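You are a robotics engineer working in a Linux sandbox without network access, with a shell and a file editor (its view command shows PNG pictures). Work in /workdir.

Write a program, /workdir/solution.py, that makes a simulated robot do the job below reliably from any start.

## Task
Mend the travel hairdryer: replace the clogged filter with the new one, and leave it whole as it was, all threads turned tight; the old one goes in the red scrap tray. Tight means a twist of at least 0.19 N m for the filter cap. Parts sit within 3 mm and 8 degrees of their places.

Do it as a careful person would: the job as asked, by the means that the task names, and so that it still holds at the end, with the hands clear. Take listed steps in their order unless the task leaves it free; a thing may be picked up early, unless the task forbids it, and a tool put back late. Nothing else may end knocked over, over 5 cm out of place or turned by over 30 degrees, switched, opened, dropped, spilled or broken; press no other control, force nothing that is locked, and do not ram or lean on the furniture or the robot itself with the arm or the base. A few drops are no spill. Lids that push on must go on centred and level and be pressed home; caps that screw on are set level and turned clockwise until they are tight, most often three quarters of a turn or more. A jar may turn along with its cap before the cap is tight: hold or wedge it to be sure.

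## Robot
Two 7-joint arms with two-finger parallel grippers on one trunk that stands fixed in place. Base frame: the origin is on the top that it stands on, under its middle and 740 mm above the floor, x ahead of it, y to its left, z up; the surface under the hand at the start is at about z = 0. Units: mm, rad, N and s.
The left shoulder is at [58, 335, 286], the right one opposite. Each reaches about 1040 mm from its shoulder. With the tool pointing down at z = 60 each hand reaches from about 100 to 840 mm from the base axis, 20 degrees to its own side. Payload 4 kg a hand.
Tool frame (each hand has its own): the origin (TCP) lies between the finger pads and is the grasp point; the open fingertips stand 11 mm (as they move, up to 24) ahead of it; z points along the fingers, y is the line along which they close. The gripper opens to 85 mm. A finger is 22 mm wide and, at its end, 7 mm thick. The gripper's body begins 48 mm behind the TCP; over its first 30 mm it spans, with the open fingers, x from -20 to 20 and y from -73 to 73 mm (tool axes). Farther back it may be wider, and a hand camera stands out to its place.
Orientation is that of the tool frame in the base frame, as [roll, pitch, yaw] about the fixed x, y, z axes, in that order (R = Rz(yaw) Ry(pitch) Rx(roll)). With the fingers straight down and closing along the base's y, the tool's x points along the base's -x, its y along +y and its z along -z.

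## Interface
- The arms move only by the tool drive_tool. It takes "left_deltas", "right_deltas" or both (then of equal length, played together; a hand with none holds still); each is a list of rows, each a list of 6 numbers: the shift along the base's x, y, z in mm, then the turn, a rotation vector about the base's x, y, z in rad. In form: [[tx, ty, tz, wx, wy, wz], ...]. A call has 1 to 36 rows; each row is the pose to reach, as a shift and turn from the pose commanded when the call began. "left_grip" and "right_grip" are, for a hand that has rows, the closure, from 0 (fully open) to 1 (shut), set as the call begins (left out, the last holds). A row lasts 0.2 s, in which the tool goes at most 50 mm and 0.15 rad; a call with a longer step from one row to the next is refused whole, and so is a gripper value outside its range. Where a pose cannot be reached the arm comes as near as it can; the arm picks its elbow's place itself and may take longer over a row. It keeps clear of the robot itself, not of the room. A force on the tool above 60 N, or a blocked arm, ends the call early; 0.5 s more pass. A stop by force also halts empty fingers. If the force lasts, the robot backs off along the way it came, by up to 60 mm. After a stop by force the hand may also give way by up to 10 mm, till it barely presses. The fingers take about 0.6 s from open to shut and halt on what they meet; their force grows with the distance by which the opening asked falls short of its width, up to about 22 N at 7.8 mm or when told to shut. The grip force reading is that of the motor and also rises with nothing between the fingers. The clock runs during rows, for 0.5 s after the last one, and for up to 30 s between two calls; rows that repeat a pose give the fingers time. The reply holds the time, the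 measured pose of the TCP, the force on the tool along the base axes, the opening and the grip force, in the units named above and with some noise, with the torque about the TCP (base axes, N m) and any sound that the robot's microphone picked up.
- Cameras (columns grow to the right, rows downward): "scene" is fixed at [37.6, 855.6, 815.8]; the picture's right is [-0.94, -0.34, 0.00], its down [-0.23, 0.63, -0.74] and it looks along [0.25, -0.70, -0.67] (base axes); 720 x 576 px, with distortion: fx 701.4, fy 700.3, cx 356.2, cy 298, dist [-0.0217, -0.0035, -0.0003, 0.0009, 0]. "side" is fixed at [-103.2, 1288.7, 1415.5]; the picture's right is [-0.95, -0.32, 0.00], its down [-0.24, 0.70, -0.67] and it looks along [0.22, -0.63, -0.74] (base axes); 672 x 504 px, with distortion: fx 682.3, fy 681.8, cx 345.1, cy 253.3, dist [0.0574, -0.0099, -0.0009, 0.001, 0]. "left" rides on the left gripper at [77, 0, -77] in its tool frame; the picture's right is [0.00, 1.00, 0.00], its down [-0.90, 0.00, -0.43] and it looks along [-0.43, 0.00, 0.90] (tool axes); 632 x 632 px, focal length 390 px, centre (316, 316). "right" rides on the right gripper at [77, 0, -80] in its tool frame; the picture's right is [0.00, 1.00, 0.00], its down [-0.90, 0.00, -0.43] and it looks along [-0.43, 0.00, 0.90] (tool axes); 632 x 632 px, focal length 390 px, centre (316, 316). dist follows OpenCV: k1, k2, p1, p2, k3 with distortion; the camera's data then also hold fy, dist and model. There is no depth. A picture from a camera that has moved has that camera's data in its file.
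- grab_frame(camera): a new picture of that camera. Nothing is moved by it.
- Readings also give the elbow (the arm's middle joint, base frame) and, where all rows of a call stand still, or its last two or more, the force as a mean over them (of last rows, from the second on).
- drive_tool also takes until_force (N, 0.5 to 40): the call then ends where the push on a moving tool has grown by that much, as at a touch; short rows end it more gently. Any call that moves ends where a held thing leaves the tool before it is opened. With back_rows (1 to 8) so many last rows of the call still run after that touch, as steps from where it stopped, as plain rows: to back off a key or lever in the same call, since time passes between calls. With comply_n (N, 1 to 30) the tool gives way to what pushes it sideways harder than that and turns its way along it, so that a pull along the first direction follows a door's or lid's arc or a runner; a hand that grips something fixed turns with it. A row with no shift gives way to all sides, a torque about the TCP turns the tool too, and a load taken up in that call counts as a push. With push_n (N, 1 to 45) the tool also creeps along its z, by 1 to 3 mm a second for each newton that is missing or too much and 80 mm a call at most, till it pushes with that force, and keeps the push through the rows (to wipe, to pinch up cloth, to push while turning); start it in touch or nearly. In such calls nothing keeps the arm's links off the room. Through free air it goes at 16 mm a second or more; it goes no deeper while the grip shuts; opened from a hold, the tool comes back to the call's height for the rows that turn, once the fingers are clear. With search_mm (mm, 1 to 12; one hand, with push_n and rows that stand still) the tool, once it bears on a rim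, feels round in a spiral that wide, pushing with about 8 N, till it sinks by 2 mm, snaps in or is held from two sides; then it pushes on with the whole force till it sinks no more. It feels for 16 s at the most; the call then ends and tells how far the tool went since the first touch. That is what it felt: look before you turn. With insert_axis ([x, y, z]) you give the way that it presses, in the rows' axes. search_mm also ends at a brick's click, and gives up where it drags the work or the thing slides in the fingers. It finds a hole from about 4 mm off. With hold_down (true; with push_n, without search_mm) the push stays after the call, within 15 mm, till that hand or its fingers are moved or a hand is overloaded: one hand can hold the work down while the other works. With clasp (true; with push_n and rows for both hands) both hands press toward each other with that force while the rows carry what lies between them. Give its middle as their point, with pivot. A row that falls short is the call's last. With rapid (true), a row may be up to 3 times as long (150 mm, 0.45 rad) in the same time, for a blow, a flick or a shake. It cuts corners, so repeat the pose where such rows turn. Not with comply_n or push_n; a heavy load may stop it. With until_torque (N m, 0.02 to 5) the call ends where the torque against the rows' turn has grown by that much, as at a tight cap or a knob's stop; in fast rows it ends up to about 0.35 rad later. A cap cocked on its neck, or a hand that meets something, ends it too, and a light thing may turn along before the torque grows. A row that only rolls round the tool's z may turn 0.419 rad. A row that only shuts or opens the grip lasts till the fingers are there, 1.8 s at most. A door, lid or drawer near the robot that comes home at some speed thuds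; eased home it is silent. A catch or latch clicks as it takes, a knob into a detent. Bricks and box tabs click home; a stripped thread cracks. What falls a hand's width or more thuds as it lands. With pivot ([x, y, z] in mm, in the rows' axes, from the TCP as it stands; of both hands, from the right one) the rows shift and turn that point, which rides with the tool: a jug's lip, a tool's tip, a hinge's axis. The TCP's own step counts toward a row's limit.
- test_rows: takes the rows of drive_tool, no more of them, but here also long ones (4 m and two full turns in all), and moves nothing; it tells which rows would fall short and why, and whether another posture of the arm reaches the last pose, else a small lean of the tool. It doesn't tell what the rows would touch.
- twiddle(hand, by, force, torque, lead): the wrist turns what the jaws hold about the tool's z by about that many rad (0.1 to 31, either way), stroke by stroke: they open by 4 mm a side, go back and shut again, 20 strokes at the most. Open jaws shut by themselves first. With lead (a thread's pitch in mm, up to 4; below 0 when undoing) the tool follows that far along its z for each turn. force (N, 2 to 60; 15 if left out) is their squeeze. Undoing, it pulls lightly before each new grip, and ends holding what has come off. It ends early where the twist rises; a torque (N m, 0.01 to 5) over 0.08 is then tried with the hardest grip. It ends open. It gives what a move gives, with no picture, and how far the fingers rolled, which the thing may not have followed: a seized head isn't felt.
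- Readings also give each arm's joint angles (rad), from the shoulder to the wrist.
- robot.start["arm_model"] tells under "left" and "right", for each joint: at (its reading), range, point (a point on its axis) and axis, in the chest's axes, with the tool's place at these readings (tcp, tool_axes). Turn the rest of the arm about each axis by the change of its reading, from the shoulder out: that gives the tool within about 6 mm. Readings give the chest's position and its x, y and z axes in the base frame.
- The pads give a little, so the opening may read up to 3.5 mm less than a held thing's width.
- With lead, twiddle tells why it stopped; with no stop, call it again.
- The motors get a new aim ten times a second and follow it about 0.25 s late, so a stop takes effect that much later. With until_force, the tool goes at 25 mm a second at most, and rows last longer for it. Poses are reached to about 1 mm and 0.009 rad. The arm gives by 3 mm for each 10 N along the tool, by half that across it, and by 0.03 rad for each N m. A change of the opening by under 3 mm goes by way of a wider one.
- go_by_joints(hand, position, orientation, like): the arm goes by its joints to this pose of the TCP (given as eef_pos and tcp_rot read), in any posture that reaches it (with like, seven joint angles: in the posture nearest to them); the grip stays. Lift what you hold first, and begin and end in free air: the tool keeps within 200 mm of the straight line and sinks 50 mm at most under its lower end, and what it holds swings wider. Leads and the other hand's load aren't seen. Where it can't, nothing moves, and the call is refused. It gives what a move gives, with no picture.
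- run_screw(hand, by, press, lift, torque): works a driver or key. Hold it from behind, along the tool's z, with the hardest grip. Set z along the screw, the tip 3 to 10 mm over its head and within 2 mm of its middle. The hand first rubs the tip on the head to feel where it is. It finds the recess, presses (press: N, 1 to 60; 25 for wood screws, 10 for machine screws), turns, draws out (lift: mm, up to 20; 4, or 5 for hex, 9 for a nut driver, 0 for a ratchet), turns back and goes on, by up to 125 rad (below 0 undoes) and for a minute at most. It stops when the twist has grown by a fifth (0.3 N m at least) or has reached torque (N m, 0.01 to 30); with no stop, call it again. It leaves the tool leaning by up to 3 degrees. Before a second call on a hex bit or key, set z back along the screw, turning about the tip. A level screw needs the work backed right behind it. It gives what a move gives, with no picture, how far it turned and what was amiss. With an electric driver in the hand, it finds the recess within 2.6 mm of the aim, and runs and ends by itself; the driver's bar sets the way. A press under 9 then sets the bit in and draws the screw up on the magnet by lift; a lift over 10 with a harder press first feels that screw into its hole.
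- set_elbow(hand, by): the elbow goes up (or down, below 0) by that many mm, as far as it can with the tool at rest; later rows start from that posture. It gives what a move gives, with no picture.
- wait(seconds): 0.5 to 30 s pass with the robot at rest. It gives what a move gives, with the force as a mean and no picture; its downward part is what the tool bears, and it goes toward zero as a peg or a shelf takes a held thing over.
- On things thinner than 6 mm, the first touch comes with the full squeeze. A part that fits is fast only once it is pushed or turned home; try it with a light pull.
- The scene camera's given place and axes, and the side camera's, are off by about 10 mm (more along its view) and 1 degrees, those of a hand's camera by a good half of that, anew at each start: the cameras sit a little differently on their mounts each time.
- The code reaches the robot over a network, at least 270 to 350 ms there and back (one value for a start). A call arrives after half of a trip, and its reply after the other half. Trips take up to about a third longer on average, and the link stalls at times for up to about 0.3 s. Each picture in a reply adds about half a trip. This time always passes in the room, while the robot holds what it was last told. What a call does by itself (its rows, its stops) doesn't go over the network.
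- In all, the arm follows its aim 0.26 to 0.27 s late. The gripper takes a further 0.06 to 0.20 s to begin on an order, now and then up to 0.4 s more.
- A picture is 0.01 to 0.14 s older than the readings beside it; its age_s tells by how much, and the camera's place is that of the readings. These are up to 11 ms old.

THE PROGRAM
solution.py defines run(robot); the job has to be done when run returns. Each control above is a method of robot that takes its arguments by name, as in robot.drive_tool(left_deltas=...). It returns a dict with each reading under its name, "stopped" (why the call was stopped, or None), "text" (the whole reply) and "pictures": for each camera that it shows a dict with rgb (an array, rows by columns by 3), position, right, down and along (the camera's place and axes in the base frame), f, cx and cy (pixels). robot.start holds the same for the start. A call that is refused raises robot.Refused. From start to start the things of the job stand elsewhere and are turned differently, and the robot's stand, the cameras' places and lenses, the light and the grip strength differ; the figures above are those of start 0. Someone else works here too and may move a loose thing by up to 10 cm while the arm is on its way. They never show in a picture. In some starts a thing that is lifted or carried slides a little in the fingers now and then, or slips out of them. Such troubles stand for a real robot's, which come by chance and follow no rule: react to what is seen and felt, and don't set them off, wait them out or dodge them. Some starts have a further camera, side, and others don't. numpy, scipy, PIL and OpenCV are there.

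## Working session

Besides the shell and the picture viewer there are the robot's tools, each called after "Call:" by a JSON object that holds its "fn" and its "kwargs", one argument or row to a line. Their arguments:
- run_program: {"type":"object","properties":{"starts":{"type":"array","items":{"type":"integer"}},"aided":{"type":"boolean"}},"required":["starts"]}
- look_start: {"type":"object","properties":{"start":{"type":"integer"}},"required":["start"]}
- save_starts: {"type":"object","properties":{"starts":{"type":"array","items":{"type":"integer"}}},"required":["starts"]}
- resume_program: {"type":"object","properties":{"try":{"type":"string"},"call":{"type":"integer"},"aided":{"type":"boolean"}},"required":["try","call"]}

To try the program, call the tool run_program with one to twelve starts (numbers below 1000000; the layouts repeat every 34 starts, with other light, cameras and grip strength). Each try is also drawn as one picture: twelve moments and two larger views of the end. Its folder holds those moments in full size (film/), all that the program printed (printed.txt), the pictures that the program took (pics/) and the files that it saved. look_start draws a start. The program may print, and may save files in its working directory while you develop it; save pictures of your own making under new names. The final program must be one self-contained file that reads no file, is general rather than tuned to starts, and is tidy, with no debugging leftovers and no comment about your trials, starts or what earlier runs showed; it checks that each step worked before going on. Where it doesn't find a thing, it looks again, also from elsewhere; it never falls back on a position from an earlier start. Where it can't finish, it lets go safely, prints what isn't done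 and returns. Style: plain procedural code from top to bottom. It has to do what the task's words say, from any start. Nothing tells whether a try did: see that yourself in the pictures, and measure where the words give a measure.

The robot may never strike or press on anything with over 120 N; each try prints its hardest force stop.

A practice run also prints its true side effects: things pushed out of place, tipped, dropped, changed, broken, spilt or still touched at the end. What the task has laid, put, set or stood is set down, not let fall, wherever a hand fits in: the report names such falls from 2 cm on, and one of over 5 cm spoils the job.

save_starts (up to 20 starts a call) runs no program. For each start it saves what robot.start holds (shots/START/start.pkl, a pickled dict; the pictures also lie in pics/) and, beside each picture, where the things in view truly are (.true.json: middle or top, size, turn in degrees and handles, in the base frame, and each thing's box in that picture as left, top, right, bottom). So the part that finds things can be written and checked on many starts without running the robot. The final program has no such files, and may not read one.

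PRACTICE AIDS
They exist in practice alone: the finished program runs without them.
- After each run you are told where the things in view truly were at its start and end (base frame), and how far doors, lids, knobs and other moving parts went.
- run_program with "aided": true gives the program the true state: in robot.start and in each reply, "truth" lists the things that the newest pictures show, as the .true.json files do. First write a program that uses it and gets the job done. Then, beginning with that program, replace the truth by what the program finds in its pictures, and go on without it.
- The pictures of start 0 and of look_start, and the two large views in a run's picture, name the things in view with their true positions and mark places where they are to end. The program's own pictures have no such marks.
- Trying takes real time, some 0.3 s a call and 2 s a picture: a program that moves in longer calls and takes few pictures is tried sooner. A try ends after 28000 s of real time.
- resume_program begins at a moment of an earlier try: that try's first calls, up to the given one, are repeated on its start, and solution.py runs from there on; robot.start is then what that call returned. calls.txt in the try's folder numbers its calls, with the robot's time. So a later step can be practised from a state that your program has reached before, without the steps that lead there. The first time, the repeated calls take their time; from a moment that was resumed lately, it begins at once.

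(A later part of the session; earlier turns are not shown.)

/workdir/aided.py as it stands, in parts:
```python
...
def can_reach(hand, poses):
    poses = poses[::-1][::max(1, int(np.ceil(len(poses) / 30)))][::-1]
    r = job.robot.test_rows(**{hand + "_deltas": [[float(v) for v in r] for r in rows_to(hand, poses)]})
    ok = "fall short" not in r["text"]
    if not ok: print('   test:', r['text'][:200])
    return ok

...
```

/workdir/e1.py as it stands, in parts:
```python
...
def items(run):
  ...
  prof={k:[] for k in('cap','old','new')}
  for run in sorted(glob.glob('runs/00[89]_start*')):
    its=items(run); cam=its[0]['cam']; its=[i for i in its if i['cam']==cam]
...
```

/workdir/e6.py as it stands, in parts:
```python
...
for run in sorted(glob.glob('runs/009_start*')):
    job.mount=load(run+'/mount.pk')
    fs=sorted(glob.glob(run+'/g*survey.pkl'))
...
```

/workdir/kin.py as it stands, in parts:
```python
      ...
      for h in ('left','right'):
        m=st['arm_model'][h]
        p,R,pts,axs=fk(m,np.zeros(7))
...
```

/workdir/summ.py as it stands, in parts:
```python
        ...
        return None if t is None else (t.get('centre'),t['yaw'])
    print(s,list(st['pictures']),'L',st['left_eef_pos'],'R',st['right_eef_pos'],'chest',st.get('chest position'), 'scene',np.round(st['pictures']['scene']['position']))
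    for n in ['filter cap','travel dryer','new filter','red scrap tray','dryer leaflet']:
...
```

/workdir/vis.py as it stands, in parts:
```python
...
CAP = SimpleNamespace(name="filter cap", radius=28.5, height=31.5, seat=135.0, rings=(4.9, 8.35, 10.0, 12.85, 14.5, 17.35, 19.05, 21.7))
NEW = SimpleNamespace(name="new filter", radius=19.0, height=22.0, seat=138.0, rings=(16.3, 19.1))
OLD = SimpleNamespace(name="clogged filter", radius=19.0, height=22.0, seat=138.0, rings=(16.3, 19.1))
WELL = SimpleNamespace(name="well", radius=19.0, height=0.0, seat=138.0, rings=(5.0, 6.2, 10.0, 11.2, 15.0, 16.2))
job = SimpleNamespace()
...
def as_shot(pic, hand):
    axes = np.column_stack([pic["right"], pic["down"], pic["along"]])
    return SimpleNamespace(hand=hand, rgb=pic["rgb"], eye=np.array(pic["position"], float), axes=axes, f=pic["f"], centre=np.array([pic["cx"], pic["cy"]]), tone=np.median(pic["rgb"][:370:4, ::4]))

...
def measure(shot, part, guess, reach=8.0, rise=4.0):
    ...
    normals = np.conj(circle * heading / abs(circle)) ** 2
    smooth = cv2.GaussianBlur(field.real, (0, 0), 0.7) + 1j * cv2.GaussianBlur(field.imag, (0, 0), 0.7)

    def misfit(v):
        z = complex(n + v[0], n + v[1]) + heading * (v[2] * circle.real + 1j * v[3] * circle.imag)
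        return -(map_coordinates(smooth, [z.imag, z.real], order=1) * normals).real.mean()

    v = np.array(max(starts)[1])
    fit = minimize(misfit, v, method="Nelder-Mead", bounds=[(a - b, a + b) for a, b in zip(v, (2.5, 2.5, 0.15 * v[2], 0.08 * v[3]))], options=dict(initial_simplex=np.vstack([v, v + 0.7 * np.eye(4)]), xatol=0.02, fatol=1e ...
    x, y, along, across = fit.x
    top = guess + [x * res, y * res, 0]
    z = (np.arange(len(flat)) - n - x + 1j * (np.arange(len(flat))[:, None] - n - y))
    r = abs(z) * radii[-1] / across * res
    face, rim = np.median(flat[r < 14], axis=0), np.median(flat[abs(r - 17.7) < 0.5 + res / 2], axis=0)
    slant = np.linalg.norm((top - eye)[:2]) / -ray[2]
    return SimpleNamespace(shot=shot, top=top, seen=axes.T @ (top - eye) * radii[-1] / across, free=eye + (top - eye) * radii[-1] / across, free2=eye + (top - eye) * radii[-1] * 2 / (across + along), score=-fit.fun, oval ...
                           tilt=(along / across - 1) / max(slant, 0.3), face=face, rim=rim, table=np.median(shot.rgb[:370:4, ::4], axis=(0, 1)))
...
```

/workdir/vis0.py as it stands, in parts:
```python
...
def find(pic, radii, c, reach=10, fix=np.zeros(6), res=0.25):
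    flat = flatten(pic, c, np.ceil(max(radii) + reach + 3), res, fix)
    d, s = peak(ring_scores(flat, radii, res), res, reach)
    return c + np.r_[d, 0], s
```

View /workdir/my/a5.png

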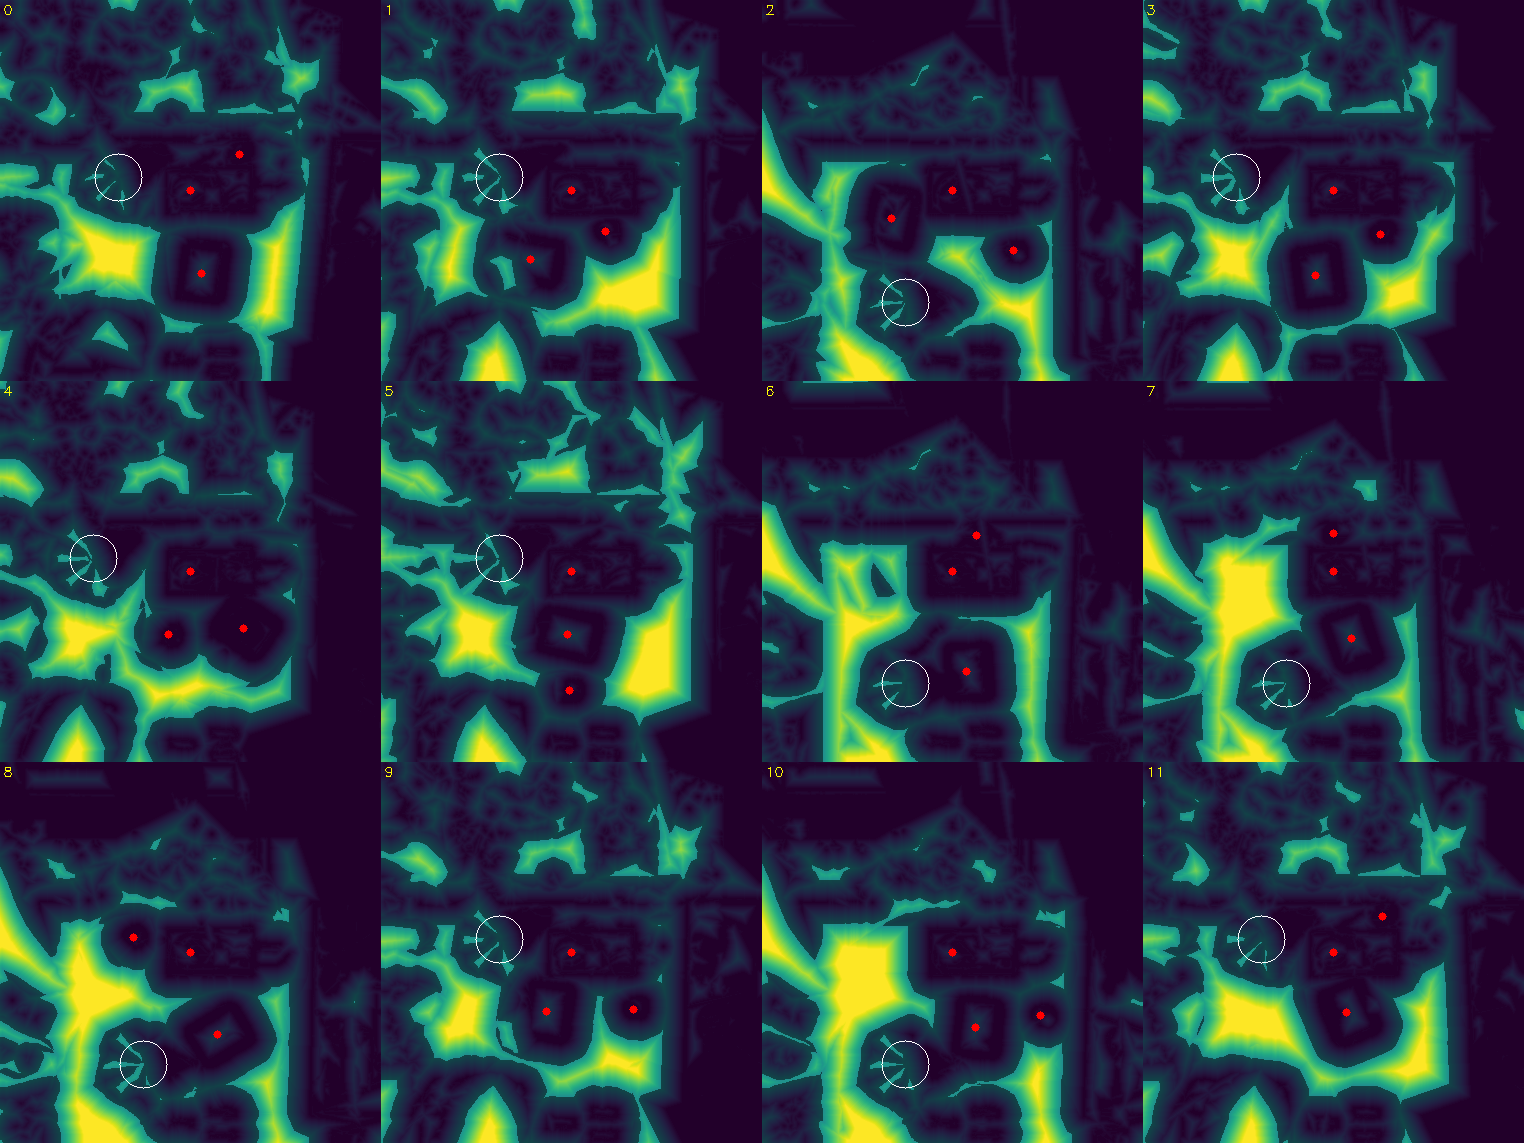

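```bash
cd /workdir; cat > e7.py <<'EOF'
from vis import *
import pickle,glob,sys
np.set_printoptions(precision=1,suppress=True,linewidth=200)
load=lambda f: pickle.load(open(f,'rb'))
for run in sorted(glob.glob('runs/00[89]_start*')):
    if not glob.glob(run+'/mount.pk') or not glob.glob(run+'/*in_fil*'): continue
    job.mount=load(run+'/mount.pk'); txt=run[7:]
    for tag,part,tp,tz in (('new',NEW,WELL,137.2),('fil',CAP,NEW,160)):
        pic,info=load(sorted(glob.glob(run+f'/*aim_{tag}*'))[-1]); shot=as_shot(pic,info['cam']); T=info['truth']
        ax=measure(shot,tp,np.r_[T[CAP.name]['centre'][:2] if 0 else info['pose'][0][:2]+35*info['pose'][1][:2,0],tz]).top
        h=measure(shot,part,np.array(T[part.name]['centre'])+[0,0,part.height/2]); off=h.free-info['pose'][0]
        txt+=f' | {tag} hand{info["pose"][1].T@off}'
        for f in sorted(glob.glob(run+f'/*in_{tag}*')):
            pic,info=load(f); txt+=f" e{(info['pose'][0]+off-ax)[:2]} z{info['truth'][part.name]['centre'][2]:.0f}/{(info['pose'][0]+off)[2]-part.height:.1f}"
    print(txt)
    print('      ',[l.split("r[")[1][-22:-1] if 0 else l[l.find('fingers rolled'):][:140] for l in open(run+'/printed.txt') if ' twiddle ' in l][1:])
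s=load('shots/0/start.pkl'); m=s['arm_model']; print(s.keys()); print(m['left']); print(s['chest position'], s['chest axes'])
EOF
python3 e7.py
```

```text
8_start1 | new hand[ 0.8 -0.8 13.5] e[0.2 0.6] z149/137.9 | fil hand[ 2.3 -0.5 -4.5] e[ 2.7 -0.1] z160/143.8
       ["fingers rolled: 14.661', 'strokes: 6']\n", "fingers rolled: 0.017', 'strokes: 2']\n"]
9_start11 | new hand[-1.1  0.4 10.2] e[ 0.2 -2.9] z155/143.4 e[ 0.5 -1. ] z149/137.9 | fil hand[ 0.8  0.3 -5.7] e[0.9 0.4] z160/143.8
       ["fingers rolled: 10.856', 'strokes: 6']\n"]
9_start15 | new hand[-1.8  0.9 11.1] e[1.2 1.1] z149/137.2 | fil hand[-2.1  0.5 -5.8] e[-0.  -0.1] z155/138.3
       ["fingers rolled: 9.111', 'strokes: 6']\n"]
9_start2 | new hand[-2.3 -0.3  9.7] e[-0.5  0.2] z149/138.4 | fil hand[-1.3  0.6 -5.4] e[0.3 0.1] z160/144.8
       ["fingers rolled: 11.362', 'strokes: 7']\n"]
9_start20 | new hand[-0.7  0.  11.4] e[1.  0.8] z149/137.7 | fil hand[-1.4  0.3 -5.8] e[-0.8 -0.7] z160/143.1
       ["fingers rolled: 11.537', 'strokes: 7']\n"]
9_start22 | new hand[-0.6  0.1 10.7] e[1.5 0.4] z155/143.5 e[ 2.7 -0.4] z155/143.8 e[0.6 0.3] z149/137.9 | fil hand[ 1.3 -0.3 -2.5] e[-0.1 -0. ] z155/138.0
       ["fingers rolled: 9.495', 'strokes: 6']\n"]
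9_start23 | new hand[-0.4  0.8 11.9] e[1. 1.] z149/137.2 | fil hand[ 0.8  1.4 -5.4] e[0.8 1.2] z160/143.9
       ["fingers rolled: 13.98', 'strokes: 7']\n"]
9_start26 | new hand[-2.1 -0.5 10.3] e[-0.7 -1.5] z149/137.5 | fil hand[-1.4 -0.2 -5.1] e[-1.5 -0.2] z160/143.7
       ["fingers rolled: 17.104', 'strokes: 7']\n"]
9_start3 | new hand[ 0.4  0.2 11. ] e[0.7 1.1] z149/138.0 | fil hand[ 0.7 -0.2 -4.3] e[1.8 2.2] z160/143.7
       ["fingers rolled: 13.963', 'strokes: 6']\n"]
9_start4 | new hand[ 0.2  0.7 10.6] e[0.4 1.2] z149/137.5 | fil hand[ 0.9  0.9 -5. ] e[0.3 0.5] z160/143.8
       ["fingers rolled: 14.661', 'strokes: 6']\n", "fingers rolled: 0.035', 'strokes: 2']\n"]
9_start6 | new hand[-0.4  1.3 10.4] e[1.  0.3] z154/142.3 e[ 1.8 -0.6] z155/143.4 e[-0.  -0.7] z149/137.5 | fil hand[ 0.8  1.3 -5.3] e[-0.2  1.3] z155/138.7
       ["fingers rolled: 9.25', 'strokes: 5']\n"]
dict_keys(['stopped', 'text', 't', 'left_eef_pos', 'left_tcp_rot', 'left_wrist_force', 'left_moment', 'left_gripper_width', 'left_grasp_force', 'left_joint angles', 'left_elbow', 'right_eef_pos', 'right_tcp_rot', 'right_wrist_force', 'right_moment', 'right_gripper_width', 'right_grasp_force', 'right_joint angles', 'right_elbow', 'chest position', 'chest axes', 'pictures', 'arm_model'])
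{'at': [-0.32969, 0.29217, 0.39602, 1.4776, -0.1131, 1.39452, -2.411], 'range': [[-3.05433, 3.05433], [-2.19911, 2.19911], [-3.05433, 3.05433], [0.03491, 2.53073], [-3.05433, 3.05433], [-2.04204, 2.04204], [-3.05433, 3.05433]], 'point': [[60.0, 330.0, -128.3], [58.3, 335.1, 0.0], [113.5, 360.7, 201.5], [175.0, 375.6, 402.3], [332.0, 507.7, 365.0], [409.8, 577.1, 346.4], [409.9, 577.0, 179.0]], 'axis': [[0.0, 0.0, -1.0], [-0.3238, 0.9461, 0.0], [0.2725, 0.0933, 0.9576], [-0.6482, 0.7533, 0.1111], [0.7333, 0.6569, -0.1754], [-0.6672, 0.7448, 0.0], [0.0, 0.0, -1.0]], 'slides': [False, False, False, False, False, False, False], 'tcp': [409.9, 577.0, 36.9], 'tool_axes': [[-1.0, 0.0001, 0.0], [0.0001, 1.0, 0.0], [0.0, 0.0, -1.0]]}
[-0.1, -0.1, 285.8] [[1.0, 0.0, 0.0], [0.0, 1.0, 0.0], [0.0, 0.0, 1.0]]
```

```bash
cd /workdir; grep -h " twiddle " runs/009_start{4,26,3,23}/printed.txt runs/008_start1/printed.txt | sed 's/F\[.*\] w/w/' | cut -c1-330; tail -5 runs/009_start4/calls.txt; cat summ.py | head -30
```

```text
 120.9 twiddle right p[202.9, 302.9, 171.8] r[-3.142, 0.0, 2.213] w56.8 q[1.239, 0.962, -0.318, 0.794, 0.262, 1.415, 0.747] it has come off its thread and is still held ['fingers rolled: -11.188', 'strokes: 6']
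 311.6 twiddle right p[202.3, 304.0, 167.7] r[-3.142, 0.007, -1.644] w70.4 q[1.475, 0.944, 0.361, 0.831, -0.297, 1.4, -2.852]  ['fingers rolled: 14.661', 'strokes: 6']
 333.4 twiddle right p[203.9, 305.5, 168.8] r[-3.138, 0.0, 1.377] w69.7 q[1.265, 0.963, -0.236, 0.785, 0.192, 1.41, -0.056] the twist at the wrist rose to the torque asked for ['fingers rolled: 0.035', 'strokes: 2']
 116.8 twiddle left p[152.6, 552.0, 172.9] r[3.142, 0.004, -2.311] w57.1 q[-0.682, 0.035, 0.518, 2.334, -0.026, 0.775, -2.754] it has come off its thread and is still held ['fingers rolled: -12.235', 'strokes: 6']
 359.6 twiddle left p[151.8, 554.6, 167.2] r[3.134, 0.0, -2.409] w70.4 q[0.967, -1.126, 1.082, 2.347, 0.927, 1.576, 2.122] the twist at the wrist rose to the torque asked for ['fingers rolled: 17.104', 'strokes: 7']
 111.3 twiddle left p[152.4, 551.5, 172.4] r[3.129, -0.004, -2.3] w57.0 q[-0.674, 0.037, 0.511, 2.334, -0.007, 0.775, -2.791] it has come off its thread and is still held ['fingers rolled: -12.235', 'strokes: 6']
 394.1 twiddle left p[152.1, 554.6, 165.3] r[-3.138, -0.014, -2.368] w69.5 q[-2.18, 1.007, -1.901, 2.29, 0.93, 1.431, 2.211] the twist at the wrist rose to the torque asked for ['fingers rolled: 13.963', 'strokes: 6']
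 109.1 twiddle left p[153.7, 552.4, 171.9] r[3.131, -0.003, -2.321] w56.7 q[-0.682, 0.04, 0.503, 2.332, -0.012, 0.773, -2.768] it has come off its thread and is still held ['fingers rolled: -12.235', 'strokes: 6']
 306.2 twiddle left p[151.0, 555.1, 164.1] r[-3.138, 0.003, -0.352] w70.0 q[0.716, -0.623, 1.419, 2.358, 0.744, 1.033, 0.583] the twist at the wrist rose to the torque asked for ['fingers rolled: 13.98', 'strokes: 7']
 117.0 twiddle right p[203.4, 302.9, 172.6] r[-3.14, 0.004, 2.213] w56.9 q[1.239, 0.965, -0.325, 0.784, 0.269, 1.428, 0.745] it has come off its thread and is still held ['fingers rolled: -11.188', 'strokes: 6']
 315.7 twiddle right p[203.4, 304.6, 168.3] r[3.129, -0.002, -1.646] w70.7 q[1.463, 0.956, 0.354, 0.803, -0.3, 1.424, -2.854]  ['fingers rolled: 14.661', 'strokes: 6']
 336.9 twiddle right p[203.9, 306.2, 169.5] r[-3.135, 0.001, 1.397] w70.8 q[1.265, 0.967, -0.232, 0.775, 0.187, 1.417, -0.033] the twist at the wrist rose to the torque asked for ['fingers rolled: 0.017', 'strokes: 2']
117 336.7 s drive_tool
118 337.1 s grab_frame
119 340.1 s drive_tool
120 340.4 s grab_frame
121 346.6 s drive_tool
import pickle,json,glob,numpy as np
for s in range(40):
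    st=pickle.load(open(f'shots/{s}/start.pkl','rb'))
    T={}
    for f in glob.glob(f'shots/{s}/pics/*.true.json'):
        for t in json.load(open(f))['things']:
            T[t['name']]=t
    def g(n):
        t=T.get(n)
        return None if t is None else (t.get('centre'),t['yaw'])
    print(s,list(st['pictures']),'L',st['left_eef_pos'],'R',st['right_eef_pos'],'chest',st.get('chest position'), 'scene',np.round(st['pictures']['scene']['position']))
    for n in ['filter cap','travel dryer','new filter','red scrap tray','dryer leaflet']:
        print('    ',n,g(n),T.get(n,{}).get('size'))
    print('    ',sorted(T))
```

```bash
cd /workdir; python3 - <<'EOF'
import pickle,numpy as np
seen=set()
for s in range(40):
    st=pickle.load(open(f'shots/{s}/start.pkl','rb'))
    k=(tuple(np.round(st['left_eef_pos'],-1)),tuple(np.round(st['right_eef_pos'],-1)))
    print(s,np.round(st['left_eef_pos']),np.round(st['right_eef_pos']),round(st['left_joint angles'][6],1),round(st['right_joint angles'][6],1),end=' | ') if k not in seen else None
    seen.add(k)
print(st['arm_model']['right']['point'][:2],st['arm_model']['right']['axis'][6])
EOF
```

```text
0 [410. 577. 323.] [375.  27. 350.] -2.4 2.3 | 1 [403. 480. 379.] [372.  58. 300.] -2.7 2.2 | 2 [408. 475. 416.] [373.  46. 359.] -2.7 2.3 | 3 [ 62. 676. 324.] [369.  72. 321.] -1.6 1.9 | 4 [358. 476. 396.] [375.  35. 300.] -2.7 2.3 | 5 [ 62. 676. 367.] [459.  20. 360.] -1.6 2.4 | 6 [ 62. 677. 322.] [375.  23. 352.] -1.6 2.3 | 7 [361. 521. 366.] [376.   3. 354.] -2.5 2.4 | 8 [349. 466. 390.] [375.  30. 300.] -2.7 2.3 | 9 [367. 448. 400.] [375.  28. 340.] -2.8 2.3 | 10 [380. 535. 392.] [373.  52. 349.] -2.5 2.3 | 11 [372. 495. 398.] [372.  56. 358.] -2.6 2.3 | 12 [314. 444. 424.] [376.  12. 300.] -2.7 2.3 | 13 [419. 632. 345.]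 [460.   0. 365.] -2.3 2.4 | 14 [423. 517. 330.] [374.  40. 332.] -2.5 2.3 | 15 [ 62. 676. 328.] [376.   0. 346.] -1.6 2.3 | 16 [405. 491. 342.] [372.  58. 300.] -2.6 2.3 | 17 [ 62. 676. 352.] [371.  60. 300.] -1.6 2.3 | 18 [445. 481. 364.] [453.  80. 361.] -2.6 2.3 | 19 [ 62. 676. 332.] [369.  72. 415.] -1.6 2.2 | 20 [385. 455. 374.] [370.  70. 424.] -2.7 2.2 | 21 [367. 482. 387.] [371.  61. 300.] -2.6 2.2 | 22 [342. 422. 427.] [452.  86. 338.] -2.8 2.3 | 23 [ 62. 676. 411.] [374.  46. 320.] -1.6 2.3 | 24 [452. 525. 335.] [373.  50. 371.] -2.5 2.3 | 25 [396. 442. 426.] [376.   2. 300.] -2.7 2.3 | 26 [ 62. 676. 385.] [376.   9. 300.] -1.6 2.3 | 27 [407. 559. 321.] [372.  52. 339.] -2.4 2.3 | 28 [405. 481. 348.] [369.  72. 366.] -2.6 2.2 | 29 [362. 543. 362.] [375.  31. 300.] -2.5 2.3 | 30 [ 62. 677. 352.] [373.  48. 334.] -1.6 2.3 | 31 [337. 520. 400.] [374.  39. 356.] -2.5 2.3 | 32 [400. 600. 333.] [456.  63. 364.] -2.4 2.4 | 33 [378. 500. 406.] [375.  29. 300.] -2.6 2.3 | 34 [436. 451. 375.] [375.  34. 356.] -2.7 2.3 | 35 [407. 608. 331.] [452.  84. 331.] -2.3 2.4 | 36 [375. 460. 364.] [371.  61. 332.] -2.7 2.3 | 37 [ 63. 677. 377.] [374.  46. 383.] -1.6 2.3 | 38 [380. 499. 407.] [372.  58. 361.] -2.6 2.3 | 39 [ 62. 676. 382.] [376.  22. 380.] -1.6 2.3 | [[60.0, -330.0, -128.3], [64.0, -333.6, 0.0]] [0.0, -0.0002, 1.0]
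```

```bash
cd /workdir; cat > prog.py <<'EOF'
"""Replace the clogged filter of the travel hairdryer and screw its cap back on tight.

The hand cameras find the round parts by their concentric edges and are calibrated on the
cap.  Each step looks before it acts, checks its result and is tried again after a setback.
Lengths are in mm and angles in rad, in the base frame.
"""
from types import SimpleNamespace

import cv2
import numpy as np
from scipy.ndimage import map_coordinates
from scipy.optimize import least_squares, minimize
from scipy.spatial.transform import Rotation

HANDS = ("left", "right")
UP = np.array([0.0, 0.0, 1.0])
PINCH = np.array([0.0, 0.0, 15.0])  # where the fingertips bear on a part, in the tool frame
WRIST = 309.5  # from the TCP back to the wrist
CARRY_Z, AIM_Z, LOOK_Z, SURVEY_Z = 220.0, 260.0, 300.0, 400.0
NECK_Z = 144.0  # top of the dryer's threaded neck
TRAY_FLOOR, TRAY_RIM, TRAY_SIZE = 4.0, 25.0, (108.0, 83.0)
LEANS = np.radians([0, 8, -8, 16, -16, 24, -24, 32, -32])
MOUNT_SPREAD = np.array([4.0, 4.0, 4.0, 0.01, 0.01, 0.01])
TIGHT = 0.35  # N m

# seat: height of the underside in the dryer; pinch: depth of the grasp under the top face;
# rings: radii of the edges on the top face; chance: the ring score that other things reach;
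# tone: brightness of the face against the table; contrast: against the part's own rim.
CAP = SimpleNamespace(name="cap", radius=28.5, height=31.5, seat=135.0, pinch=20.0,
                      rings=(4.9, 8.35, 10.0, 12.85, 14.5, 17.35, 19.05, 21.7),
                      chance=0.4, tone=(0.0, 0.85), contrast=(0.6, 9.0))
NEW = SimpleNamespace(name="new filter", radius=19.0, height=22.0, seat=138.0, pinch=5.0,
                      rings=(16.3, 19.1), chance=0.9, tone=(0.6, 9.0), contrast=(0.66, 9.0))
OLD = SimpleNamespace(name="clogged filter", radius=19.0, height=22.0, seat=138.0, pinch=5.0,
                      rings=(16.3, 19.1), chance=0.9, tone=(0.2, 1.5), contrast=(0.0, 0.8))
WELL = SimpleNamespace(name="empty well", radius=19.0, height=0.0, seat=137.2,
                       rings=(5.0, 6.2, 10.0, 11.2, 15.0, 16.2),
                       chance=0.9, tone=(0.0, 1.5), contrast=(0.0, 99.0))

job = SimpleNamespace()


class Setback(Exception):
    """Something is not as it should be; the step starts over."""


# ---------------------------------------------------------------- geometry

def unit(angle):
    return np.array([np.cos(angle), np.sin(angle), 0.0])


def wrap(angle):
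    return (angle + np.pi) % (2 * np.pi) - np.pi


def apart(a, b):
    """Horizontal distance between two points."""
    return float(np.hypot(a[0] - b[0], a[1] - b[1]))


def bearing(origin, p):
    return np.arctan2(p[1] - origin[1], p[0] - origin[0])


def at_height(p, z):
    return np.array([p[0], p[1], z])


def frame(yaw, lean=0.0):
    """Tool axes with the fingers down, the camera toward yaw and the hand leaning that way."""
    return Rotation.from_euler("xyz", [np.pi, lean, yaw]).as_matrix()


def yaw_and_lean(axes):
    return np.arctan2(axes[1, 1], axes[0, 1]) + np.pi / 2, np.arcsin(-axes[2, 0])


# ---------------------------------------------------------------- pictures

def look(hand):
    pic = job.robot.grab_frame(camera=hand)["pictures"][hand]
    return SimpleNamespace(
        hand=hand, rgb=pic["rgb"], eye=np.array(pic["position"], float), f=pic["f"],
        axes=np.column_stack([pic["right"], pic["down"], pic["along"]]),
        lens=np.array([[pic["f"], 0, pic["cx"]], [0, pic["f"], pic["cy"]], [0, 0, 1]]),
        tone=np.median(pic["rgb"][:370:4, ::4]))


def camera(shot, mount=None):
    """Place and axes of the camera, corrected for how it really sits on its mount."""
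    mount = job.mount[shot.hand] if mount is None else mount
    return shot.eye + shot.axes @ mount[:3], shot.axes @ Rotation.from_rotvec(mount[3:]).as_matrix()


def flatten(shot, middle, half, res):
    """The picture as a map of the level plane through middle: columns along x, rows along y."""
    eye, axes = camera(shot)
    n = int(half / res)
    corner = middle - [n * res, n * res, 0]
    warp = shot.lens @ axes.T @ np.column_stack([[res, 0, 0], [0, res, 0], corner - eye])
    flags = cv2.INTER_CUBIC | cv2.WARP_INVERSE_MAP
    return np.float32(cv2.warpPerspective(shot.rgb, warp, (2 * n + 1, 2 * n + 1), flags=flags))


def footprint(shot, z):
    """Middle, half width and resolution of what the picture shows of the plane at z."""
    eye, axes = camera(shot)
    ray = axes @ [0, -0.15, 1]
    res = (eye[2] - z) / shot.f
    return eye + ray * (z - eye[2]) / ray[2], 420 * res, res


def edge_field(flat):
    """Edges as complex numbers of twice their direction, evened out for local contrast."""
    smooth = cv2.GaussianBlur(np.sqrt(flat * 255), (0, 0), 1.0)
    slope = (cv2.Sobel(smooth, -1, 1, 0) + 1j * cv2.Sobel(smooth, -1, 0, 1)) / 8
    power = cv2.GaussianBlur((abs(slope) ** 2).mean(2), (0, 0), 4)
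    return (slope ** 2).mean(2) / (power + 2.25)


def pixel_offsets(n):
    return np.arange(-n, n + 1) + 1j * np.arange(-n, n + 1)[:, None]


def ring_map(field, radii):
    """For each pixel, how well the edges around it follow circles of these radii."""
    offsets = pixel_offsets(int(max(radii)) + 4)
    weight = sum(np.exp(-0.5 * (abs(offsets) - r) ** 2) for r in radii)
    kernel = weight / weight.sum() * np.exp(2j * np.angle(offsets))
    return sum(cv2.filter2D(np.float32(f), -1, k, borderType=cv2.BORDER_CONSTANT)
               for f, k in ((field.real, kernel.real), (field.imag, kernel.imag)))


def measure(shot, part, guess, reach, rise):
    """Fit the part's top face within reach of guess, and within rise of its height.

    In the result, level is the face's middle if it is at the guessed height, and top is
    that middle with the height taken from the apparent size.
    """
    eye, axes = camera(shot)
    ray = guess - eye
    res = 0.9 * np.linalg.norm(ray) / shot.f
    flat = flatten(shot, guess, reach + 1.3 * part.radius + 6 * res, res)
    field, radii = edge_field(flat), np.array(part.rings) / res
    n, k = len(flat) // 2, int(reach / res) + 1
    starts = []
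    for scale in 1 - np.arange(-rise, rise + 0.1, 2.0) / ray[2]:
        scores = ring_map(field, radii * scale)[n - k:n + k + 1, n - k:n + k + 1]
        row, col = np.unravel_index(scores.argmax(), scores.shape)
        starts.append((scores.max(), [col - k, row - k, scale * radii[-1], scale * radii[-1]]))
    start = np.array(max(starts)[1])

    circles = np.concatenate([r / part.rings[-1] * np.exp(1j * np.arange(0, 2 * np.pi, 0.8 / r))
                              for r in part.rings])
    heading = np.exp(1j * bearing(eye, guess))
    normals = np.conj(circles * heading / abs(circles)) ** 2
    smooth = cv2.GaussianBlur(field.real, (0, 0), 0.7) + 1j * cv2.GaussianBlur(field.imag, (0, 0), 0.7)

    def misfit(v):
        z = complex(n + v[0], n + v[1]) + heading * (v[2] * circles.real + 1j * v[3] * circles.imag)
        return -(map_coordinates(smooth, [z.imag, z.real], order=1) * normals).real.mean()

    play = np.array([2.5, 2.5, 0.15 * start[2], 0.08 * start[3]])
    options = dict(initial_simplex=np.vstack([start, start + 0.7 * np.eye(4)]), xatol=0.02, fatol=1e-3)
    fit = minimize(misfit, start, method="Nelder-Mead", options=options,
                   bounds=list(zip(start - play, start + play)))
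    x, y, along, across = fit.x
    level = guess + [x * res, y * res, 0]
    top = eye + (level - eye) * radii[-1] / across
    r = abs(pixel_offsets(n) - complex(x, y)) * part.rings[-1] / across
    face, rim = np.median(flat[r < 14]), np.median(flat[abs(r - 17.7) < 0.5 + res / 2])
    oval = abs(along / across - 1)
    return SimpleNamespace(
        shot=shot, level=level, top=top, in_camera=axes.T @ (top - eye), score=-fit.fun, oval=oval,
        tilt=oval / max(apart(level, eye) / -ray[2], 0.3), tone=face / shot.tone, contrast=face / (rim + 1))


def resembles(seen, part, oval=0.08):
    return (seen.score > part.chance + 0.05 and seen.oval < oval
            and part.tone[0] <= seen.tone < part.tone[1]
            and part.contrast[0] <= seen.contrast < part.contrast[1])


def candidates(shot, part, z):
    """The places in one picture where the part may have its top face at height z."""
    middle, half, res = footprint(shot, z)
    scores = ring_map(edge_field(flatten(shot, middle, half, res)), np.array(part.rings) / res)
    n, found = len(scores) // 2, []
    for _ in range(5):
        row, col = np.unravel_index(scores.argmax(), scores.shape)
        cv2.circle(scores, (int(col), int(row)), int(part.radius / res), 0, -1)
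        seen = measure(shot, part, middle + [(col - n) * res, (row - n) * res, 0], reach=3, rise=0)
        if resembles(seen, part) and all(apart(seen.level, p) > 20 for p in job.place.values()):
            found.append(seen)
    return found


def find_round(shots, part, z):
    """The sightings of the part on which the pictures agree best; empty if there is doubt."""
    views = [candidates(shot, part, z) for shot in shots]
    best, evidence = [], 0.45
    for first in sum(views, []):
        near = ([s for s in view if apart(s.level, first.level) < 20] for view in views)
        group = [max(n, key=lambda s: s.score) for n in near if n]
        total = sum(s.score - part.chance for s in group)
        if total > evidence:
            best, evidence = group, total
    return best


def find_tray(shots, tolerance):
    """Middle and yaw of the red outline nearest to the tray in size, or None."""
    best = None
    for shot in shots:
        middle, half, res = footprint(shot, 0.0)
        flats = [flatten(shot, at_height(middle, z), half, res) for z in (0.0, TRAY_RIM)]
        red = np.all([flat[..., 0] > 1.5 * flat[..., 1:].max(2) + 5 for flat in flats], axis=0)
        for outline in cv2.findContours(np.uint8(red), cv2.RETR_EXTERNAL, cv2.CHAIN_APPROX_SIMPLE)[0]:
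            centre, size, turn = cv2.minAreaRect(outline)
            misfit = abs(np.sort(size)[::-1] * res - TRAY_SIZE).sum()
            if misfit < tolerance:
                tolerance = misfit
                best = SimpleNamespace(
                    middle=at_height(middle[:2] + (np.array(centre) - len(red) // 2) * res, TRAY_FLOOR),
                    yaw=np.radians(turn + 90 * (size[1] > size[0])), misfit=misfit)
    return best


def handle_yaw(shots):
    """Direction from the dryer's axis in which all pictures show its teal and black handle."""
    votes = 1.0
    for shot in shots:
        flat = flatten(shot, at_height(job.axis, 130.0), 150, 2.0)
        dark = np.float32((flat[..., 0] < 0.5 * shot.tone) & (flat.max(2) > 0))
        rays = cv2.warpPolar(dark, (75, 180), (75, 75), 75, cv2.INTER_LINEAR)[:, 20:70].mean(1)
        votes = votes * (0.2 + np.mean([np.roll(rays, k) for k in range(-5, 6)], axis=0))
    return np.radians(2.0 * np.argmax(votes))


def bare_table(shots, middle, half, res):
    """Map of the radius of plain table that at least one picture shows around each point."""
    bare = 0.0
    for shot in shots:
        flat = cv2.GaussianBlur(flatten(shot, at_height(middle, 0.0), half, res), (0, 0), 1.0)
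        smooth = cv2.morphologyEx(flat, cv2.MORPH_GRADIENT, np.ones((3, 3))).max(2) < 0.12 * shot.tone
        plain = smooth & (flat.min(2) > 0.45 * shot.tone) & (flat.max(2) < 1.5 * shot.tone)
        bare = np.maximum(bare, res * cv2.distanceTransform(np.uint8(plain), cv2.DIST_L2, 3))
    return bare


def calibrate():
    """Fit both camera mounts so that all sightings of each unmoved part agree; return the parts' places."""
    groups = list(job.sightings.values())
    guesses = np.array([group[0].level for group in groups])

    def errors(v):
        mounts = dict(zip(HANDS, v[:12].reshape(2, 6) * MOUNT_SPREAD))
        places = v[12:].reshape(-1, 3)
        out = [v[:12], (places[:, 2] - guesses[:, 2]) / 0.3]
        for place, group in zip(places, groups):
            for seen in group:
                eye, axes = camera(seen.shot, mounts[seen.shot.hand])
                due = axes.T @ (place - eye)
                distance, by_size = np.linalg.norm(due), np.linalg.norm(seen.in_camera)
                out.append((due - seen.in_camera * distance / by_size) / (0.2 + 0.001 * distance))
                out.append([(distance - by_size) / (0.3 + (distance / 170) ** 4)])
        return np.concatenate(out)

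    fit = least_squares(errors, np.r_[np.zeros(12), guesses.ravel()], loss="soft_l1", f_scale=2.0)
    job.mount = dict(zip(HANDS, fit.x[:12].reshape(2, 6) * MOUNT_SPREAD))
    return dict(zip(job.sightings, fit.x[12:].reshape(-1, 3)))


# ---------------------------------------------------------------- room for the hand

def hand_points(opening):
    """Points on the outside of fingers, gripper, wrist and camera, in the tool frame."""
    h = opening / 2
    fingers = [(x, y, z) for x in (-11, 0, 11) for y, z in ((h, 21), (h + 8, 21), (h + 10, 0), (h + 16, -15))]
    body = [(x, y, z) for x in (-20, 20) for y, z in ((h + 24, -30), (63 + h / 4, -48), (63 + h / 4, -78))]
    wrist = [(r * np.cos(a), r * np.sin(a), z) for a in np.arange(7) * np.pi / 6
             for r, z in ((30, -48), (40, -75), (42, -105), (45, -140), (46, -190), (46, -240))]
    lens = [(x, 20, z) for x in (55, 80, 105) for z in (-65, -100)]
    bracket = [(x, y, z) for x in (45, 90) for y in (0, 45) for z in (-145, -175)]
    half = np.array(fingers + body + wrist + lens + bracket, float)
    return np.vstack([half, half * [1, -1, 1]])


def obstacles(skip=None):
    """What stands on the table, each as an upright wall: its two ends, half thickness and height."""
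    axis, along = job.axis, unit(job.handle)
    walls = [(axis, axis, 33, 170), (axis, axis + 145 * along, 24, 146), (axis, axis + 85 * along, 48, 10)]
    walls += [(s, s, 62, 340) for s in job.shoulder.values()] + [(0 * UP, 0 * UP, 70, 200)]
    walls += [(p, p, 20, 30) for p in job.blocked]
    if job.tray:
        a, b = TRAY_SIZE[0] / 2 * unit(job.tray.yaw), TRAY_SIZE[1] / 2 * unit(job.tray.yaw + np.pi / 2)
        corners = job.tray.middle + np.array([a + b, a - b, -a - b, b - a])
        walls += [(corners[i], corners[i - 1], 2, TRAY_RIM) for i in range(4)]
    for part in (CAP, NEW, OLD):
        if part is not skip and part.name in job.place:
            top = job.place[part.name]
            walls.append((top, top, part.radius, top[2]))
    return walls


def clearance(points, walls):
    """Distance of each point from the nearest wall, below zero inside it."""
    nearest = np.full(len(points), 1000.0)
    for a, b, thickness, height in walls:
        span, offset = (b - a)[:2], points[:, :2] - a[:2]
        share = np.clip(offset @ span / max(span @ span, 1e-9), 0, 1)
        beside = np.linalg.norm(offset - share[:, None] * span, axis=1) - thickness
        above = points[:, 2] - height
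        outside = np.hypot(np.maximum(beside, 0), np.maximum(above, 0))
        nearest = np.minimum(nearest, outside + np.minimum(np.maximum(beside, above), 0))
    return nearest


def in_range(hand, p, axes):
    """Whether the arm spans to this pose and to the carrying height above it."""
    return all(255 < np.linalg.norm(q - WRIST * axes[:, 2] - job.shoulder[hand]) < 715
               for q in (p, at_height(p, CARRY_Z)))


def postures(part, position_for, hands, leans):
    """Hands and tool axes with room to work on the part, best first; position_for gives the TCP."""
    points, walls, found = hand_points(2 * part.radius + 18), obstacles(skip=part), []
    for hand in hands:
        outward = bearing(job.shoulder[hand], position_for(frame(0)))
        for lean in leans:
            for roll in np.radians(np.arange(-135, 136, 15)):
                axes = frame(outward + roll, lean)
                p = position_for(axes)
                room = clearance(p + points @ axes.T, walls).min() if in_range(hand, p, axes) else 0
                if room > 4:
                    regrasp = 30 * (hand != job.worker) + 20 * (abs(lean) > 0.01) + 20 * abs(lean)
                    camera_out = apart(p + 100 * axes[:, 0], job.axis) / 30
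                    found.append((regrasp + 2 * max(0, 20 - room) + 3 * abs(roll) + camera_out, hand, axes))
    return [(hand, axes) for _, hand, axes in sorted(found, key=lambda option: option[0])]


def free_spots(part):
    """Places on bare table, among the things that stand on it, best first."""
    half, res = 400, 2.0
    bare = bare_table(job.survey, job.axis, half, res)[::5, ::5]
    x, y = np.meshgrid(*[c + np.arange(-half, half + 1, 5 * res) for c in job.axis[:2]])
    spots = np.column_stack([x.ravel(), y.ravel(), np.zeros(x.size)])
    walls = obstacles()
    ends = np.array([end[:2] for wall in walls for end in wall[:2]])
    room = np.minimum(bare.ravel(), clearance(spots, walls))
    usable = (room > part.radius + 12) & np.all((spots[:, :2] > ends.min(0)) & (spots[:, :2] < ends.max(0) + 10), axis=1)
    if job.tray:
        usable &= np.linalg.norm(spots - job.tray.middle, axis=1) > 70
    cost = 0.1 * np.linalg.norm(spots[:, :2] - job.axis[:2], axis=1) - np.minimum(room, 75)
    return spots[usable][np.argsort(cost[usable])]


# ---------------------------------------------------------------- moving

def measured(hand):
    axes = Rotation.from_euler("xyz", job.reply[hand + "_tcp_rot"]).as_matrix()
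    return np.array(job.reply[hand + "_eef_pos"], float), axes


def holds(hand, part):
    return abs(job.reply[hand + "_gripper_width"] - 2 * part.radius) < 5


def rows_to(hand, poses):
    p0, axes0 = job.aim[hand]
    rows = [np.r_[p - p0, Rotation.from_matrix(axes @ axes0.T).as_rotvec()].tolist() for p, axes in poses]
    return {hand + "_deltas": rows}


def drive(hand, poses, opening=None, **options):
    """Play the poses and tell whether the hand arrived; losing what it holds is a setback."""
    if opening is not None:
        options[hand + "_grip"] = float(np.clip(1 - opening / 85, 0, 1))
    for first in range(0, len(poses), 36):
        batch = poses[first:first + 36]
        job.reply = job.robot.drive_tool(**rows_to(hand, batch), **options)
        (p, axes), (goal, goal_axes) = measured(hand), batch[-1]
        arrived = (not job.reply["stopped"] and np.linalg.norm(p - goal) < 6
                   and Rotation.from_matrix(axes @ goal_axes.T).magnitude() < 0.03)
        job.aim[hand] = batch[-1] if arrived else (p, axes)
        if job.held and not holds(job.held.hand, job.held.part):
            name, job.held = job.held.part.name, None
            raise Setback(f"the {name} has left the fingers")
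        if not arrived:
            return False
    return True


def line(start, p, step=40.0):
    """Poses in a straight line from the start pose to p."""
    n = max(1, int(np.ceil(np.linalg.norm(p - start[0]) / step)))
    return [(start[0] + (p - start[0]) * (i + 1) / n, start[1]) for i in range(n)]


def move(hand, p, step=40.0, opening=None):
    if not drive(hand, line(job.aim[hand], p, step), opening):
        raise Setback(f"the {hand} hand did not get to {np.round(p)}")


def rise(hand, z, opening=None):
    """Go straight up to z, as far as the arm can."""
    p = job.aim[hand][0]
    drive(hand, line(job.aim[hand], at_height(p, max(z, p[2])), 30.0), opening)


def set_opening(hand, opening):
    drive(hand, [job.aim[hand]] * 4, opening)


def route(hand, p, axes):
    """Poses up to the carrying height and on to p, in an arc about the nearest arm base."""
    p0, axes0 = job.aim[hand]
    start = at_height(p0, max(p0[2], min(p[2], CARRY_Z)))
    poses = line(job.aim[hand], start) if start[2] > p0[2] + 2 else []
    own = job.shoulder[hand]
    pivot = min(job.shoulder.values(), key=lambda s: min(apart(s, p0), apart(s, p)))
    (yaw0, lean0), (yaw, lean) = yaw_and_lean(axes0), yaw_and_lean(axes)
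    wrist = job.sense[hand] * job.reply[hand + "_joint angles"][6]
    roll0 = wrist + wrap(yaw0 - bearing(own, p0) - wrist)
    a = np.array([bearing(pivot, p0), apart(pivot, p0), start[2], roll0, lean0])
    b = np.array([bearing(pivot, p), apart(pivot, p), p[2], wrap(yaw - bearing(own, p)), lean])
    last = (start, axes0)
    for share in np.linspace(0, 1, 201)[1:]:
        angle, radius, z, roll, tip = a + (b - a) * share
        q = at_height(pivot + radius * unit(angle), z)
        pose = (q, frame(bearing(own, q) + roll, tip))
        turn = Rotation.from_matrix(pose[1] @ last[1].T).magnitude()
        if share == 1 or turn > 0.11 or np.linalg.norm(q - last[0]) > 36:
            poses.append(pose)
            last = pose
    return poses


def can_reach(hand, poses):
    sparse = poses[::-int(np.ceil(len(poses) / 36))][::-1]
    return "fall short" not in job.robot.test_rows(**rows_to(hand, sparse))["text"]


def perch(hand, azimuth, radius=260.0):
    """A pose high over the table, at an azimuth counted toward the arm's own side."""
    shoulder = job.shoulder[hand]
    yaw = np.radians(azimuth) * np.sign(shoulder[1])
    return at_height(shoulder + radius * unit(yaw), SURVEY_Z), frame(yaw)


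def unwind(hand):
    """Bring the arm back into its plain elbow-up posture, high over the table."""
    rise(hand, LOOK_Z)
    shoulder = job.shoulder[hand]
    yaw = bearing(shoulder, job.aim[hand][0])
    p = perch(hand, np.degrees(yaw) * np.sign(shoulder[1]), 320.0)[0]
    job.reply = job.robot.go_by_joints(hand=hand, position=p.tolist(), orientation=[np.pi, 0.0, float(yaw)],
                                       like=[float(job.sense[hand] * yaw), 0.0, 0.0, 1.55, 0.0, 1.6, 0.0])
    job.aim[hand] = measured(hand)


def travel(hand, p, axes, opening=None):
    if not drive(hand, route(hand, p, axes), opening):
        unwind(hand)
        if not drive(hand, route(hand, p, axes), opening):
            raise Setback(f"the {hand} hand did not get to {np.round(p)}")


def use(hand):
    """Get the other hand out of this one's way."""
    other = HANDS[hand == "left"]
    beside_work = job.axis is not None and job.axis[1] * job.shoulder[other][1] > 0
    p, axes = perch(other, 90 if beside_work else 0)
    if np.linalg.norm(job.aim[other][0] - p) > 20:
        travel(other, p, axes)


def hover(part, position_for, hands, leans, opening=None):
    """Bring a hand over its work in a posture that can go straight down; return it, or None."""
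    options = postures(part, position_for, hands, leans)[:16]
    for unwound in (False, True):
        if options and unwound:
            unwind(options[0][0])
        for hand, axes in options:
            use(hand)
            p = position_for(axes)
            above = at_height(p, CARRY_Z)
            if (can_reach(hand, route(hand, above, axes) + line((above, axes), p))
                    and drive(hand, route(hand, above, axes), opening)):
                return hand
    return None


def home_in(hand, p):
    """Come down on p in short steps, steering out the arm's own error on the way."""
    for height in (7.0, 4.5, 2.5, 1.2, 0.5, 0.0):
        error = p - measured(hand)[0]
        if height < 3 and np.linalg.norm(error[:2]) < 0.35:
            break
        move(hand, at_height(job.aim[hand][0] + 0.8 * error, p[2] + height))


def touch(hand, z, step=2.0):
    """Sink gently toward z and tell whether something was met on the way."""
    drive(hand, line(job.aim[hand], at_height(job.aim[hand][0], z), step), until_force=4)
    return bool(job.reply["stopped"])


def twiddle(hand, **options):
    """Turn the cap until the robot tells a reason to stop, and return that reason."""
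    for _ in range(3):
        job.reply = job.robot.twiddle(hand=hand, force=25, **options)
        job.aim[hand] = measured(hand)
        if job.reply["stopped"]:
            break
    return str(job.reply["stopped"])


# ---------------------------------------------------------------- looking for things

def look_around(hand=None):
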